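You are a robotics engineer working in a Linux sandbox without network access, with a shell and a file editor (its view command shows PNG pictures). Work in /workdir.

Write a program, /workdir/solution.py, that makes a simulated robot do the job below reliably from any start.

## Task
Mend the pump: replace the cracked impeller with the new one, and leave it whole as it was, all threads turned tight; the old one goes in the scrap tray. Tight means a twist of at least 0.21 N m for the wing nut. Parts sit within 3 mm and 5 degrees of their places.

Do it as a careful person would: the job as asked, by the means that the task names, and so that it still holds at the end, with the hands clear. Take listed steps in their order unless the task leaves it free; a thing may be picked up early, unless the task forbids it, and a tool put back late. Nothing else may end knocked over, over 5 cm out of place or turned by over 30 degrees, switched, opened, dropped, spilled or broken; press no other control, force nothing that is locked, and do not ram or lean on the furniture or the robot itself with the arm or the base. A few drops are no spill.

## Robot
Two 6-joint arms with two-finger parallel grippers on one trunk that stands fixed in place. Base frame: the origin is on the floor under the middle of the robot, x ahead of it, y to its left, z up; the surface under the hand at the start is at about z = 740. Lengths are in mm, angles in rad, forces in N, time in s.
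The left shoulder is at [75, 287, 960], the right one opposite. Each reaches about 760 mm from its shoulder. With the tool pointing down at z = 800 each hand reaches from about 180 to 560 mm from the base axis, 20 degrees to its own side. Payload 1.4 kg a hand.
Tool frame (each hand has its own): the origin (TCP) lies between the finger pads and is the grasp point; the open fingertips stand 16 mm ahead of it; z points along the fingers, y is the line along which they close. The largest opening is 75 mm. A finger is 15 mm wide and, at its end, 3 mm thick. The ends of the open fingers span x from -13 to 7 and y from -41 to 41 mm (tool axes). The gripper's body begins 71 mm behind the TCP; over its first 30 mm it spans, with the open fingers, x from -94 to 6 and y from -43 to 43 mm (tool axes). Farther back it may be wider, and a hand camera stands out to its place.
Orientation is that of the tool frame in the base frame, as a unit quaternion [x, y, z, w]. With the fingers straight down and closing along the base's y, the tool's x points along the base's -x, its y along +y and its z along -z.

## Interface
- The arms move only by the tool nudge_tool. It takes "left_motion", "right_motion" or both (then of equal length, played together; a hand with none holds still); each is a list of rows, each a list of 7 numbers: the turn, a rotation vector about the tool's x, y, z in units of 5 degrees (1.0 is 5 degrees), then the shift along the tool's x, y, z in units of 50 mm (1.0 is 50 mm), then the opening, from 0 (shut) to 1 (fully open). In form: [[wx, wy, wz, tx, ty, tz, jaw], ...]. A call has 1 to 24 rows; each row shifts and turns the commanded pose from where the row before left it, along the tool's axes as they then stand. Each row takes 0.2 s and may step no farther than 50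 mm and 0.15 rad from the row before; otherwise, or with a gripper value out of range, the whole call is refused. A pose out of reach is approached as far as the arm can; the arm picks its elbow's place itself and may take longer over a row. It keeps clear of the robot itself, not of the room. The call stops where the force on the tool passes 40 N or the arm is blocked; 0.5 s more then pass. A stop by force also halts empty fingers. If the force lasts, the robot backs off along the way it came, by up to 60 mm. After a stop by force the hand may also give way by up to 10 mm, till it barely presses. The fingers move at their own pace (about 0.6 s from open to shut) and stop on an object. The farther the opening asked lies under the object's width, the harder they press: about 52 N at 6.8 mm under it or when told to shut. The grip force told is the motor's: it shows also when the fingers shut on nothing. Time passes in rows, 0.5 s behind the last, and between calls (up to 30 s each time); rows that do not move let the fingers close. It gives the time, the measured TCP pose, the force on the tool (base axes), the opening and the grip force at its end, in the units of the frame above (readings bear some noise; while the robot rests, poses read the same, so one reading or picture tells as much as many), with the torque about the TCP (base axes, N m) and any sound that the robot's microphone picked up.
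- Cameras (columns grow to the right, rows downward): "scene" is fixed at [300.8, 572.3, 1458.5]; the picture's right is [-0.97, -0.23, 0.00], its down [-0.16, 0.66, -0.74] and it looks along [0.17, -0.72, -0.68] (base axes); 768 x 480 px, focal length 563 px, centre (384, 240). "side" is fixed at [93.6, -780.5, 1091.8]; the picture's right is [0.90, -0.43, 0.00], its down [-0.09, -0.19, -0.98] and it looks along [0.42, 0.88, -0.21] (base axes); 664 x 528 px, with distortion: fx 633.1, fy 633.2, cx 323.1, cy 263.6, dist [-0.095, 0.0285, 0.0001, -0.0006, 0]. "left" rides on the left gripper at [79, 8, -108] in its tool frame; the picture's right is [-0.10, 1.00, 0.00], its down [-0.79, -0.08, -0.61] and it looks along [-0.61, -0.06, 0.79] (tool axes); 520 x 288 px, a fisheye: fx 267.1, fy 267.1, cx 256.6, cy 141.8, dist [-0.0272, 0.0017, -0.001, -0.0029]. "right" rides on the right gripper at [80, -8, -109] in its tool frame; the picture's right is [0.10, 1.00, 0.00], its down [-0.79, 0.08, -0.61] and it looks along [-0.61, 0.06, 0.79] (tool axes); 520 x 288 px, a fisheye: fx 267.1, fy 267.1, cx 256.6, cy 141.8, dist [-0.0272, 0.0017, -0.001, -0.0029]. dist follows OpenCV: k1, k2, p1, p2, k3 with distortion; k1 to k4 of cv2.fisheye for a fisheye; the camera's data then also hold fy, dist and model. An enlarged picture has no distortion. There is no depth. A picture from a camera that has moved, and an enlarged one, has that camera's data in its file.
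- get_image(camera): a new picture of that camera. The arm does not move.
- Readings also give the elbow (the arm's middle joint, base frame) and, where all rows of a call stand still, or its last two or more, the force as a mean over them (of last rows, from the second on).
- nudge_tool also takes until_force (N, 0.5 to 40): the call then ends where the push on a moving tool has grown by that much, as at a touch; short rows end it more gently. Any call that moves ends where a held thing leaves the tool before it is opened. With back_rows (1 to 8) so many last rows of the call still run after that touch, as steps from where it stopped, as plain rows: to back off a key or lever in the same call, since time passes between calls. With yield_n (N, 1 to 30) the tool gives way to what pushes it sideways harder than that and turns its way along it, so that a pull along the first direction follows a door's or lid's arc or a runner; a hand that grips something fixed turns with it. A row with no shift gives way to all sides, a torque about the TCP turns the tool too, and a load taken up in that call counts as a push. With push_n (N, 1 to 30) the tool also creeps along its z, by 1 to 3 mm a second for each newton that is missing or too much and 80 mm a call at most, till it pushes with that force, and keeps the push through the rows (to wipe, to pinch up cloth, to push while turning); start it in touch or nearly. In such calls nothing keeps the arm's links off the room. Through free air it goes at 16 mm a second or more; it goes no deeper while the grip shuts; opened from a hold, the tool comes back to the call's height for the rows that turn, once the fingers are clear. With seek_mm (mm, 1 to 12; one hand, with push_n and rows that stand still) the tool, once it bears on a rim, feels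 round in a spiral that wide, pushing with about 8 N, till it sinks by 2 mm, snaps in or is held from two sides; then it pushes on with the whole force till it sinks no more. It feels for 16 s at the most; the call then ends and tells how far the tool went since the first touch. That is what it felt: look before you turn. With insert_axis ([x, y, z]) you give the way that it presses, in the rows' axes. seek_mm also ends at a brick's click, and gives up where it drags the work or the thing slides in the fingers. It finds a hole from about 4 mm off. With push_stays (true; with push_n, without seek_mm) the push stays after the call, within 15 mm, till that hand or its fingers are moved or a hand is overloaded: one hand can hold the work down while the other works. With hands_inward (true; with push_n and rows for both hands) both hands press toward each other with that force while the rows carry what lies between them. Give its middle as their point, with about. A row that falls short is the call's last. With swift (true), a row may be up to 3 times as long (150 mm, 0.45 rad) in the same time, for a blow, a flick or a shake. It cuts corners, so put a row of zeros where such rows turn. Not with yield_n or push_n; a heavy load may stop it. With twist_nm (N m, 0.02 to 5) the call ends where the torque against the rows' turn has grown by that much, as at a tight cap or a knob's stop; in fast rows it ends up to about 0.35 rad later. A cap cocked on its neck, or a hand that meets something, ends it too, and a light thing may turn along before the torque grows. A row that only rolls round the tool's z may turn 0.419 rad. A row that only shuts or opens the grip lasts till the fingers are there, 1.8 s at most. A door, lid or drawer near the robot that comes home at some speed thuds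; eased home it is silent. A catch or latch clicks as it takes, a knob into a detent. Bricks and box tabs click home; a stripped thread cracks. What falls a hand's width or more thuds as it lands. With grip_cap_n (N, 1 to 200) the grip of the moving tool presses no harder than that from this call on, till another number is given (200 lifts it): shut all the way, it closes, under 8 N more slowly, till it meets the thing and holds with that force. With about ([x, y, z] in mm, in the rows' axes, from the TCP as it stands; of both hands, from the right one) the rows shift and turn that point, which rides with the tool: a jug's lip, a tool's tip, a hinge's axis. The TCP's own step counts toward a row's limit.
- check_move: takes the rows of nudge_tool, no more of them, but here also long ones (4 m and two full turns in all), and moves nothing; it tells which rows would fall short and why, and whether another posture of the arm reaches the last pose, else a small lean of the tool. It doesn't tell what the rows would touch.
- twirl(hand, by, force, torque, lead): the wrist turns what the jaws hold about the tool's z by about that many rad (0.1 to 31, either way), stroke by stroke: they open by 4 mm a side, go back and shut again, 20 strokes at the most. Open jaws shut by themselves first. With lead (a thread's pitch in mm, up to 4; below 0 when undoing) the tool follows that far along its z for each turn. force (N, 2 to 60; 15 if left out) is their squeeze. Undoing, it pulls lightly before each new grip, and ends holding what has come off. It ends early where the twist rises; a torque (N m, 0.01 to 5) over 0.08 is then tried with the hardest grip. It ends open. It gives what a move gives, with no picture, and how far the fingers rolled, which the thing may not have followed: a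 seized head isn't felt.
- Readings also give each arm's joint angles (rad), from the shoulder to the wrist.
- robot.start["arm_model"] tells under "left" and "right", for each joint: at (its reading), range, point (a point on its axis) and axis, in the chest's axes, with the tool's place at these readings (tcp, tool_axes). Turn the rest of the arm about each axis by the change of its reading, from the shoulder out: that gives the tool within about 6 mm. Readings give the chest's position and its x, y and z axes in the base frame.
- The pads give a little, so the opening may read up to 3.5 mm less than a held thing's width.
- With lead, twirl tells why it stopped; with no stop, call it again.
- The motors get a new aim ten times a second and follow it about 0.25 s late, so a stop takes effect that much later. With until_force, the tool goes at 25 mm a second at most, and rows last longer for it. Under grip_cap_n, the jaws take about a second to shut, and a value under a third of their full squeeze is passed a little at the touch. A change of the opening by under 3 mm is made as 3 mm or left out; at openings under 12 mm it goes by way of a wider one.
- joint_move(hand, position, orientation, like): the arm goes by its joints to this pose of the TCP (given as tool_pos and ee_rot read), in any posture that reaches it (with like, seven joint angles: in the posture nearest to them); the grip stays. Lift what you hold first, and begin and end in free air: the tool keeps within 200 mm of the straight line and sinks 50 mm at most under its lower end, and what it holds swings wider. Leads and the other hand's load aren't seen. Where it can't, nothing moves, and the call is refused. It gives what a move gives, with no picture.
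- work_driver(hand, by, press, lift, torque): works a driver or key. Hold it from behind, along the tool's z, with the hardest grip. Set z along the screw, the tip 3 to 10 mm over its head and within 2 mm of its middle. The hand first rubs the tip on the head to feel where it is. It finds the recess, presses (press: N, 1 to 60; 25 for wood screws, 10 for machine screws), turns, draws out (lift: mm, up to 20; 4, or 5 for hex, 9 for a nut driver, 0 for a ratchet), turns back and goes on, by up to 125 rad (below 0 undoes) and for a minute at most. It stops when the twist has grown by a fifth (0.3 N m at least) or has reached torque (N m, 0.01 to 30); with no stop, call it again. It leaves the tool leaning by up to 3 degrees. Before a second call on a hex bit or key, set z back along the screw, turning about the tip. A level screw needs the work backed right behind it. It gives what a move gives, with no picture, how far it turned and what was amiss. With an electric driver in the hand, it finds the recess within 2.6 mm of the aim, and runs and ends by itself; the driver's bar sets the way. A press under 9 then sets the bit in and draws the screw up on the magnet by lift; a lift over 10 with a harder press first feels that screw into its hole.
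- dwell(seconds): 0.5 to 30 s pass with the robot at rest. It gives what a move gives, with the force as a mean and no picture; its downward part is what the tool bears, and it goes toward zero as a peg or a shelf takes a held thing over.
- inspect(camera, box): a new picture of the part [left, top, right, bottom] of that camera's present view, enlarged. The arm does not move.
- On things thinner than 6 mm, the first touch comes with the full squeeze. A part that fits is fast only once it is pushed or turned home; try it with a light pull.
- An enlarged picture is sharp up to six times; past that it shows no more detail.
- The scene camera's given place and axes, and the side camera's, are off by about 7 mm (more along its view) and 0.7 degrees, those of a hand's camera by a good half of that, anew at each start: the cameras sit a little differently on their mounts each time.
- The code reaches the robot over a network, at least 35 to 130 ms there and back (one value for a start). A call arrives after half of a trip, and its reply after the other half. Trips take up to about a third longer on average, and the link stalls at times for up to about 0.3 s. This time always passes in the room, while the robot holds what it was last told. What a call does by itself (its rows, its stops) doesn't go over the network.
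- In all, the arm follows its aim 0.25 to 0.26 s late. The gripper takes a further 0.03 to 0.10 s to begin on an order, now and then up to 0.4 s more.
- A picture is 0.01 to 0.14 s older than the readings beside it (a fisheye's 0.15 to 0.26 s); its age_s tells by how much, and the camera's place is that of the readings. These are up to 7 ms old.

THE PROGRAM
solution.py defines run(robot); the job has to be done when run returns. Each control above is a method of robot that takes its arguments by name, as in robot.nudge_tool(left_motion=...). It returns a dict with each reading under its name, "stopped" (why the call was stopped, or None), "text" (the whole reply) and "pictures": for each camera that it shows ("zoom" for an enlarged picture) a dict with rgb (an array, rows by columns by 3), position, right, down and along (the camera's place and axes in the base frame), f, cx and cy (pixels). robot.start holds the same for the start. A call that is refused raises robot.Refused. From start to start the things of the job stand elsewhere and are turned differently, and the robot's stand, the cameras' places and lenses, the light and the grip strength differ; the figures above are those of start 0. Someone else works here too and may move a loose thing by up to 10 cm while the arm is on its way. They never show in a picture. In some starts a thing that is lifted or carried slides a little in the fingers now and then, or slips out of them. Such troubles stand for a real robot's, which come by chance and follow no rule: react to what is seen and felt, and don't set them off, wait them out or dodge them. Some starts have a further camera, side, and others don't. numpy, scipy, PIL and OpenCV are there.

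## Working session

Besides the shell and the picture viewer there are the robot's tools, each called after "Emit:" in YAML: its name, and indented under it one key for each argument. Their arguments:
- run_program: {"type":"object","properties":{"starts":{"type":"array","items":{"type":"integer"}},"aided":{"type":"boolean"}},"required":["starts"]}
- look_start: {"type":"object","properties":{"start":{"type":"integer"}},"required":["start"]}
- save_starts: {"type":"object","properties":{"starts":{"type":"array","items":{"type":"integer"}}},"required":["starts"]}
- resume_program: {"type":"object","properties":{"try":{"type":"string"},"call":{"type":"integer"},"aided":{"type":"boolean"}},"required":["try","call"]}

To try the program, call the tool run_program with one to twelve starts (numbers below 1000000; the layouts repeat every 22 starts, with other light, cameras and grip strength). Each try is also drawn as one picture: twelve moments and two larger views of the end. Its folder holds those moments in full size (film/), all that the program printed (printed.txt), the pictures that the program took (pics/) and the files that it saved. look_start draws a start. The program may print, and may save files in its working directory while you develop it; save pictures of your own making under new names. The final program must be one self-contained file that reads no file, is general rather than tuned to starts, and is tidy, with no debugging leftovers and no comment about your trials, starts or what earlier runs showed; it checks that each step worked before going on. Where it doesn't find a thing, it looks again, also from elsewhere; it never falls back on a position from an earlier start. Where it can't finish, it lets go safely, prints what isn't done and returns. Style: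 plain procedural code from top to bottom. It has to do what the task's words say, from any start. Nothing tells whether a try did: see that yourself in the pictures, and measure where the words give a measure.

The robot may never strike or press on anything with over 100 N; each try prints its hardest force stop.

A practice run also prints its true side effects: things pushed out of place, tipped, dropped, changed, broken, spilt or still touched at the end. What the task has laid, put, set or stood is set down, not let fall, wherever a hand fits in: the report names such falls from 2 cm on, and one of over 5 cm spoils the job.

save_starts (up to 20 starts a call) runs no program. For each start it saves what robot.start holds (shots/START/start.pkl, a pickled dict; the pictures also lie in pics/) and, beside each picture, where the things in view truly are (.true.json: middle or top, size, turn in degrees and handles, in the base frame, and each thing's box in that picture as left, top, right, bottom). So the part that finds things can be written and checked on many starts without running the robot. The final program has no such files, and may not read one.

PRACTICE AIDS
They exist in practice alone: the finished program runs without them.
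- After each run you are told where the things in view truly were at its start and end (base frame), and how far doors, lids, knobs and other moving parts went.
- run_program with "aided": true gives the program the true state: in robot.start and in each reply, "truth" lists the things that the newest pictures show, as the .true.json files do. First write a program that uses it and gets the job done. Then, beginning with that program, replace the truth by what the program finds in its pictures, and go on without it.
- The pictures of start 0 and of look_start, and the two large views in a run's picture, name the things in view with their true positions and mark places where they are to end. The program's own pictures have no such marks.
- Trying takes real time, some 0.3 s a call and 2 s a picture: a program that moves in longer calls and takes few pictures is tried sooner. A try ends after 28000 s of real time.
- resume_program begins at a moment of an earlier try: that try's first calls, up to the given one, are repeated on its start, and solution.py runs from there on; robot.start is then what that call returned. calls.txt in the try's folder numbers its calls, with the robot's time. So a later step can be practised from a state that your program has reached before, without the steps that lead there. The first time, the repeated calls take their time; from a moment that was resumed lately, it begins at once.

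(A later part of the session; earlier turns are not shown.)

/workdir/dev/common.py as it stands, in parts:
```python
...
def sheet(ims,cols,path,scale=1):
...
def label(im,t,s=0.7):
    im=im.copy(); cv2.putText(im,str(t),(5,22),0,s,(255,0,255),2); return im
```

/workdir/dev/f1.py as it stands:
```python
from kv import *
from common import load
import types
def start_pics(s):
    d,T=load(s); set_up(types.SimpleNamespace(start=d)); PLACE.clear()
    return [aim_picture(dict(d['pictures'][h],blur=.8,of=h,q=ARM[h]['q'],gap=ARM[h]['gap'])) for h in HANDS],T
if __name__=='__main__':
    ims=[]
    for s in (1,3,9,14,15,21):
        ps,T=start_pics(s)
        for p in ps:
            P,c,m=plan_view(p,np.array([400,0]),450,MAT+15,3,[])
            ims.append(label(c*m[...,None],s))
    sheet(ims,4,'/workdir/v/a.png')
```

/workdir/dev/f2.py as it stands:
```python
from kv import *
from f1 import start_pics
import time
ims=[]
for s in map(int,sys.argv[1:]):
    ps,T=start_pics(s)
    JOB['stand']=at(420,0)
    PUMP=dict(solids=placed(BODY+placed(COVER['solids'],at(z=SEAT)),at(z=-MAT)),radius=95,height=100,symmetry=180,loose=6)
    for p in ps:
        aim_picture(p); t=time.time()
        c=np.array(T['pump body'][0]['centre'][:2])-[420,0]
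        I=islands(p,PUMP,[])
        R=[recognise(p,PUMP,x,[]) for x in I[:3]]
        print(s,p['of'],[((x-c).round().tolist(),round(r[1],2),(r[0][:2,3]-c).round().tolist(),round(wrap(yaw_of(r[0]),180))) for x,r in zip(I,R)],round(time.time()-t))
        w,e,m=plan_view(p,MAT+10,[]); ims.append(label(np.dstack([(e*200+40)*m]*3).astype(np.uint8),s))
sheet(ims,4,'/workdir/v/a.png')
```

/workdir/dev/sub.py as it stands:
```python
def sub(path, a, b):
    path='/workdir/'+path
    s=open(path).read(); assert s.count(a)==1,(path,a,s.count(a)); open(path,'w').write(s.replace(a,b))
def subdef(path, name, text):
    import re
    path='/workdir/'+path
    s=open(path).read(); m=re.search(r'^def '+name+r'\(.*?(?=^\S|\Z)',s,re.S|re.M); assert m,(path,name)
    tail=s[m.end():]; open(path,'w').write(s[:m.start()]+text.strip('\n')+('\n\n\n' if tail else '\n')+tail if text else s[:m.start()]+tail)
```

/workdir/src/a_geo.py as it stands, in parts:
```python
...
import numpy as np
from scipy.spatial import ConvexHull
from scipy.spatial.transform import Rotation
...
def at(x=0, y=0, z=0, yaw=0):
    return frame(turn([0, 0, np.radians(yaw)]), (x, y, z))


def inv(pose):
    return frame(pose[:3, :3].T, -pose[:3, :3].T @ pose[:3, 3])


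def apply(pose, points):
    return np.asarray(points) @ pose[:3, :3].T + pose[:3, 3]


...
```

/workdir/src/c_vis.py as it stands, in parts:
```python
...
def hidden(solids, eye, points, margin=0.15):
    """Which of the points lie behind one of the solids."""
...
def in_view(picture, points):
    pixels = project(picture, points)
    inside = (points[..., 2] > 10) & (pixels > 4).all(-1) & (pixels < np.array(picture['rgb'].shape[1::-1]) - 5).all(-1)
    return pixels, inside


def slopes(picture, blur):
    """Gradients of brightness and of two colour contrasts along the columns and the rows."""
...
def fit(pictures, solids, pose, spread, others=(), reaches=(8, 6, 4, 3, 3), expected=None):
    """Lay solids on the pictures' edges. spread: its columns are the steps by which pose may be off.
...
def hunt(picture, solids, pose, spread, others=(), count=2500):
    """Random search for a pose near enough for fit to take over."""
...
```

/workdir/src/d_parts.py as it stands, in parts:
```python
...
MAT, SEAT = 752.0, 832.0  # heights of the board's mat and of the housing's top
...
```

View /workdir/v/a.png

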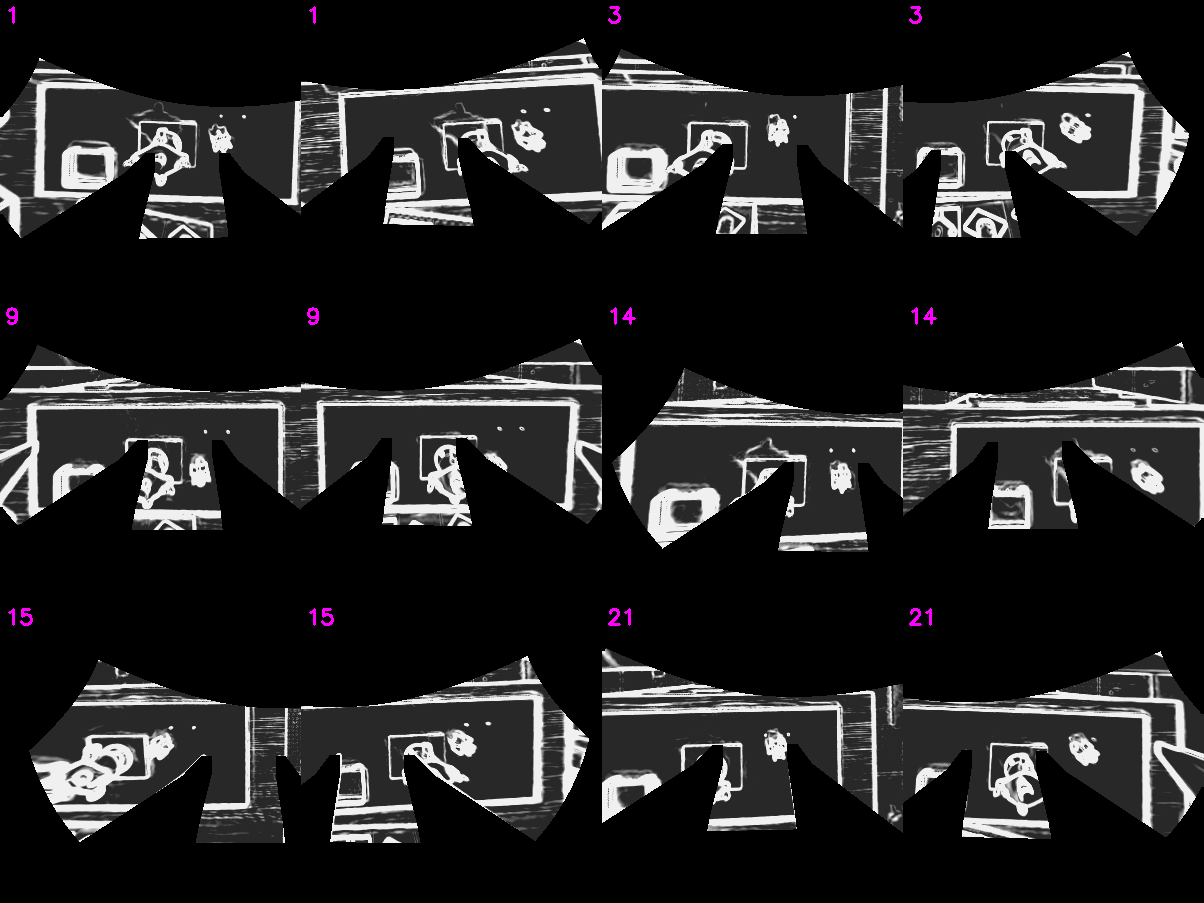

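```bash
cd /workdir && cat > src/h_find.py <<'E'


# ---------------------------------------------------------------- finding

CELL = 3.0
GRID = np.mgrid[-450:451:CELL, -450:451:CELL].transpose(1, 2, 0)


def plan_view(picture, others):
    """Cell by cell, where a picture shows the bare mat, and where it shows something unknown on it."""
    points = np.dstack([GRID, np.full(GRID.shape[:2], MAT)])
    eye = picture['pose'][:3, 3]
    pixels, shown = in_view(picture, apply(inv(picture['pose']), points))
    shown &= np.linalg.norm(points - eye, axis=2) < 2.2 * (eye[2] - MAT)
    shown[shown] = ~hidden([*others, *picture['hand']], eye, points[shown])
    red, _, blue = np.log(cv2.GaussianBlur(picture['rgb'].astype(np.float32), (0, 0), 1.5) + 10).transpose(2, 0, 1)
    strength = np.sqrt(sum((layer ** 2).sum(2) for layer in slopes(picture, 1.0)))
    warmth, edges = (cv2.remap(layer, pixels.astype(np.float32), None, cv2.INTER_LINEAR) for layer in (red - blue, strength))
    plain = ndimage.binary_erosion(shown & (edges < 0.3) & (abs(warmth) < 0.5))
    patches, _ = ndimage.label(plain)
    sizes = np.bincount(patches.ravel())[patches] * plain
    bare = sizes > max(0.15 * sizes.max(), 700)
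    board = np.zeros(bare.shape, np.uint8)
    if bare.any():
        cv2.fillConvexPoly(board, cv2.convexHull(cv2.findNonZero(bare.astype(np.uint8))), 1)
    return bare, ndimage.binary_erosion(shown & (board > 0), iterations=2) & ~ndimage.binary_dilation(bare)


def islands(picture, part, others):
    """The places where a picture shows something about as large as a part on the mat, the clearest first."""
    unknown = plan_view(picture, others)[1].astype(np.float32)
    inner, outer = (cv2.GaussianBlur(unknown, (0, 0), width * part['radius'] / CELL) for width in (0.5, 1.2))
    excess = inner - 0.8 * outer
    peaks = (excess == cv2.dilate(excess, np.ones((9, 9)))) & (excess > 0.1)
    eye = picture['pose'][:3, 3]
    return (GRID[peaks] + (eye[:2] - GRID[peaks]) * 0.35 * part['height'] / (eye[2] - MAT))[np.argsort(-excess[peaks])]


def recognise(picture, part, place, others):
    """The pose near a place on the mat in which a part fits the picture best, and the share of its edges found."""
    slack = 0.25 * part['radius'] + 2
    rough, fine = np.diag([slack, slack, 2, 0.01, 0.01, 0.17]), np.diag([3, 3, 1, 0.005, 0.005, 0.05]) * part.get('loose', 1)
    starts = [hunt(picture, part['solids'], at(*place, MAT, yaw), rough, others) for yaw in range(0, part['symmetry'], 30)]
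    return max((fit([picture], part['solids'], start, fine, others, (6, 4, 3, 3))[:2] for start in starts), key=lambda found: found[1])
E
python3 - <<'E'
import sys; sys.path.insert(0,'dev')
from sub import *
sub('src/a_geo.py','from scipy.spatial import ConvexHull','from scipy import ndimage\nfrom scipy.spatial import ConvexHull')
sub('dev/f2.py',"w,e,m=plan_view(p,MAT+10,[]); ims.append(label(np.dstack([(e*200+40)*m]*3).astype(np.uint8),s))","b,u=plan_view(p,[]); ims.append(label(np.dstack([b*120+u*255,b*120,b*120]).astype(np.uint8),s))")
sub('dev/f2.py',"round(r[1],2)","float(round(r[1],2))")
sub('dev/f2.py',"sheet(ims,4,'/workdir/v/a.png')","sheet(ims,8,'/workdir/v/a.png',.65)")
E
cd dev && python3 f2.py $(seq 0 19) | cut -c1-150
```

```text
0 left [([48.0, -239.0], 0.19, [75.0, -321.0], -29), ([-6.0, 54.0], 0.53, [1.0, -7.0], 0)] 1
0 right [([-12.0, 239.0], 0.17, [-80.0, 309.0], -3), ([50.0, -179.0], 0.22, [36.0, -203.0], 57), ([34.0, -33.0], 0.7, [9.0, 4.0], -3)] 2
1 left [([51.0, -216.0], 0.19, [83.0, -191.0], 1), ([5.0, 1.0], 0.59, [-4.0, 1.0], -2), ([-33.0, 156.0], 0.13, [-11.0, 125.0], -62)] 2
1 right [([65.0, -188.0], 0.24, [103.0, -207.0], 3), ([-38.0, 38.0], 0.6, [-2.0, 17.0], 6)] 1
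2 left [([60.0, -230.0], 0.16, [81.0, -304.0], -28), ([-46.0, -23.0], 0.62, [8.0, 4.0], 1), ([-14.0, 69.0], 0.62, [7.0, 4.0], 1)] 2
2 right [([12.0, 198.0], 0.14, [59.0, 297.0], -50), ([53.0, -198.0], 0.22, [33.0, -218.0], 58), ([-18.0, -16.0], 0.7, [9.0, -11.0], -3)] 2
3 left [([-29.0, -14.0], 0.69, [2.0, -5.0], -1), ([-59.0, 174.0], 0.12, [-41.0, 61.0], 60)] 2
3 right [([-26.0, -15.0], 0.63, [-1.0, -12.0], 0), ([50.0, -205.0], 0.2, [132.0, -221.0], 37), ([-59.0, 139.0], 0.18, [-101.0, 117.0], -1)] 2
4 left [([-11.0, 45.0], 0.45, [3.0, 23.0], 1), ([40.0, -75.0], 0.22, [25.0, -80.0], -28)] 1
4 right [([-23.0, -4.0], 0.56, [-18.0, -4.0], 1), ([34.0, -216.0], 0.22, [76.0, -210.0], -3)] 2
5 left [([51.0, -228.0], 0.18, [77.0, -273.0], 86), ([-38.0, -27.0], 0.66, [2.0, -17.0], -3), ([-27.0, 185.0], 0.15, [-93.0, 169.0], -2)] 2
5 right [([-38.0, -24.0], 0.62, [-15.0, 3.0], 3), ([49.0, -179.0], 0.25, [90.0, -199.0], -1), ([-60.0, 185.0], 0.14, [-133.0, 291.0], 3)] 2
6 left [([8.0, -9.0], 0.4, [-5.0, 24.0], 1), ([-16.0, 78.0], 0.37, [-4.0, 23.0], 1)] 1
6 right [([-2.0, -24.0], 0.53, [25.0, 15.0], -2), ([38.0, 153.0], 0.16, [43.0, 136.0], -76), ([85.0, -176.0], 0.23, [119.0, -183.0], -3)] 2
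7 left [([-14.0, 60.0], 0.41, [6.0, 30.0], 1), ([18.0, 288.0], 0.24, [60.0, 324.0], 3)] 1
7 right [([-32.0, -29.0], 0.6, [-14.0, -3.0], 0), ([14.0, 229.0], 0.15, [57.0, 305.0], -87), ([17.0, -244.0], 0.3, [89.0, -237.0], -89)] 2
8 left [([36.0, -180.0], 0.15, [68.0, -178.0], 10), ([-43.0, 32.0], 0.57, [-21.0, 13.0], 1), ([-79.0, 192.0], 0.08, [-51.0, 137.0], 31)] 3
8 right [([-38.0, -62.0], 0.48, [-13.0, -21.0], 0), ([44.0, -200.0], 0.18, [85.0, -211.0], 10), ([-78.0, 131.0], 0.16, [-100.0, 76.0], -88)] 2
9 left [([26.0, 27.0], 0.48, [1.0, 9.0], 0), ([26.0, -217.0], 0.18, [44.0, -293.0], -38)] 1
9 right [([-15.0, -38.0], 0.6, [-8.0, -7.0], 0), ([39.0, -168.0], 0.23, [91.0, -165.0], 21)] 2
10 left [([-29.0, -6.0], 0.62, [7.0, -4.0], 2), ([45.0, -144.0], 0.17, [35.0, -164.0], -25)] 2
10 right [([16.0, 3.0], 0.65, [3.0, 23.0], 1), ([-39.0, 193.0], 0.13, [-111.0, 202.0], 5), ([73.0, -149.0], 0.23, [106.0, -169.0], -1)] 2
11 left [([41.0, -205.0], 0.15, [81.0, -257.0], 4), ([-49.0, 4.0], 0.65, [-3.0, -0.0], -2), ([-65.0, 178.0], 0.18, [-100.0, 181.0], -2)] 2
11 right [([57.0, -193.0], 0.17, [103.0, -198.0], -8), ([-47.0, -0.0], 0.55, [7.0, 10.0], 0), ([-66.0, 171.0], 0.15, [-101.0, 112.0], 1)] 2
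12 left [([48.0, -262.0], 0.17, [109.0, -268.0], 13), ([7.0, 43.0], 0.54, [9.0, -21.0], -1), ([-50.0, -58.0], 0.61, [10.0, -20.0], -1)] 2
12 right [([-4.0, -55.0], 0.73, [5.0, -4.0], -2), ([-18.0, 219.0], 0.17, [-84.0, 299.0], -3), ([50.0, -188.0], 0.21, [20.0, -209.0], 58)] 2
13 left [([50.0, -239.0], 0.17, [77.0, -270.0], 82), ([-28.0, 3.0], 0.65, [-9.0, -13.0], -1)] 2
13 right [([-16.0, -33.0], 0.6, [14.0, 13.0], -5), ([-7.0, 151.0], 0.14, [26.0, 143.0], -4), ([47.0, -177.0], 0.24, [88.0, -186.0], -2)] 2
14 left [([64.0, -284.0], 0.21, [123.0, -312.0], 9), ([-45.0, -61.0], 0.6, [6.0, -29.0], 0), ([-26.0, 165.0], 0.16, [-99.0, 145.0], 0)] 2
14 right [([33.0, -212.0], 0.31, [136.0, -243.0], 90), ([-29.0, 154.0], 0.1, [-21.0, 176.0], 69), ([1.0, -85.0], 0.17, [-76.0, -81.0], 90)] 2
15 left [([-32.0, 23.0], 0.52, [-15.0, -2.0], 1)] 1
15 right [([36.0, -191.0], 0.21, [28.0, -202.0], 63), ([-27.0, 48.0], 0.56, [-16.0, 2.0], 3)] 2
16 left [([-41.0, 40.0], 0.55, [-16.0, -5.0], 1), ([-49.0, 426.0], 0.2, [-81.0, 473.0], -22), ([103.0, 396.0], 0.2, [179.0, 364.0], 24)] 2
16 right [([-41.0, -47.0], 0.47, [-19.0, -18.0], -1), ([-36.0, 130.0], 0.1, [-47.0, 56.0], 43), ([13.0, -248.0], 0.23, [45.0, -269.0], 0)] 2
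17 left [([38.0, -196.0], 0.21, [76.0, -195.0], 7), ([-49.0, -0.0], 0.68, [-3.0, 2.0], -1)] 1
17 right [([62.0, -189.0], 0.18, [105.0, -203.0], -9), ([-11.0, 262.0], 0.14, [-65.0, 344.0], 88), ([-30.0, -32.0], 0.57, [12.0, 9.0], -2)] 2
18 left [([69.0, -212.0], 0.14, [50.0, -246.0], -76), ([-37.0, 33.0], 0.59, [4.0, 2.0], 3)] 1
18 right [([-40.0, -39.0], 0.64, [-7.0, 2.0], 2), ([55.0, -185.0], 0.19, [37.0, -199.0], 63), ([20.0, 244.0], 0.17, [39.0, 296.0], 87)] 2
19 left [([52.0, -193.0], 0.18, [84.0, -187.0], 11), ([-19.0, 38.0], 0.54, [5.0, 9.0], -1), ([-0.0, 280.0], 0.11, [65.0, 312.0], 0)] 2
19 right [([-40.0, -29.0], 0.51, [-8.0, 6.0], -1), ([-13.0, 270.0], 0.13, [-1.0, 328.0], 79), ([44.0, -189.0], 0.23, [90.0, -203.0], -1)] 2
```

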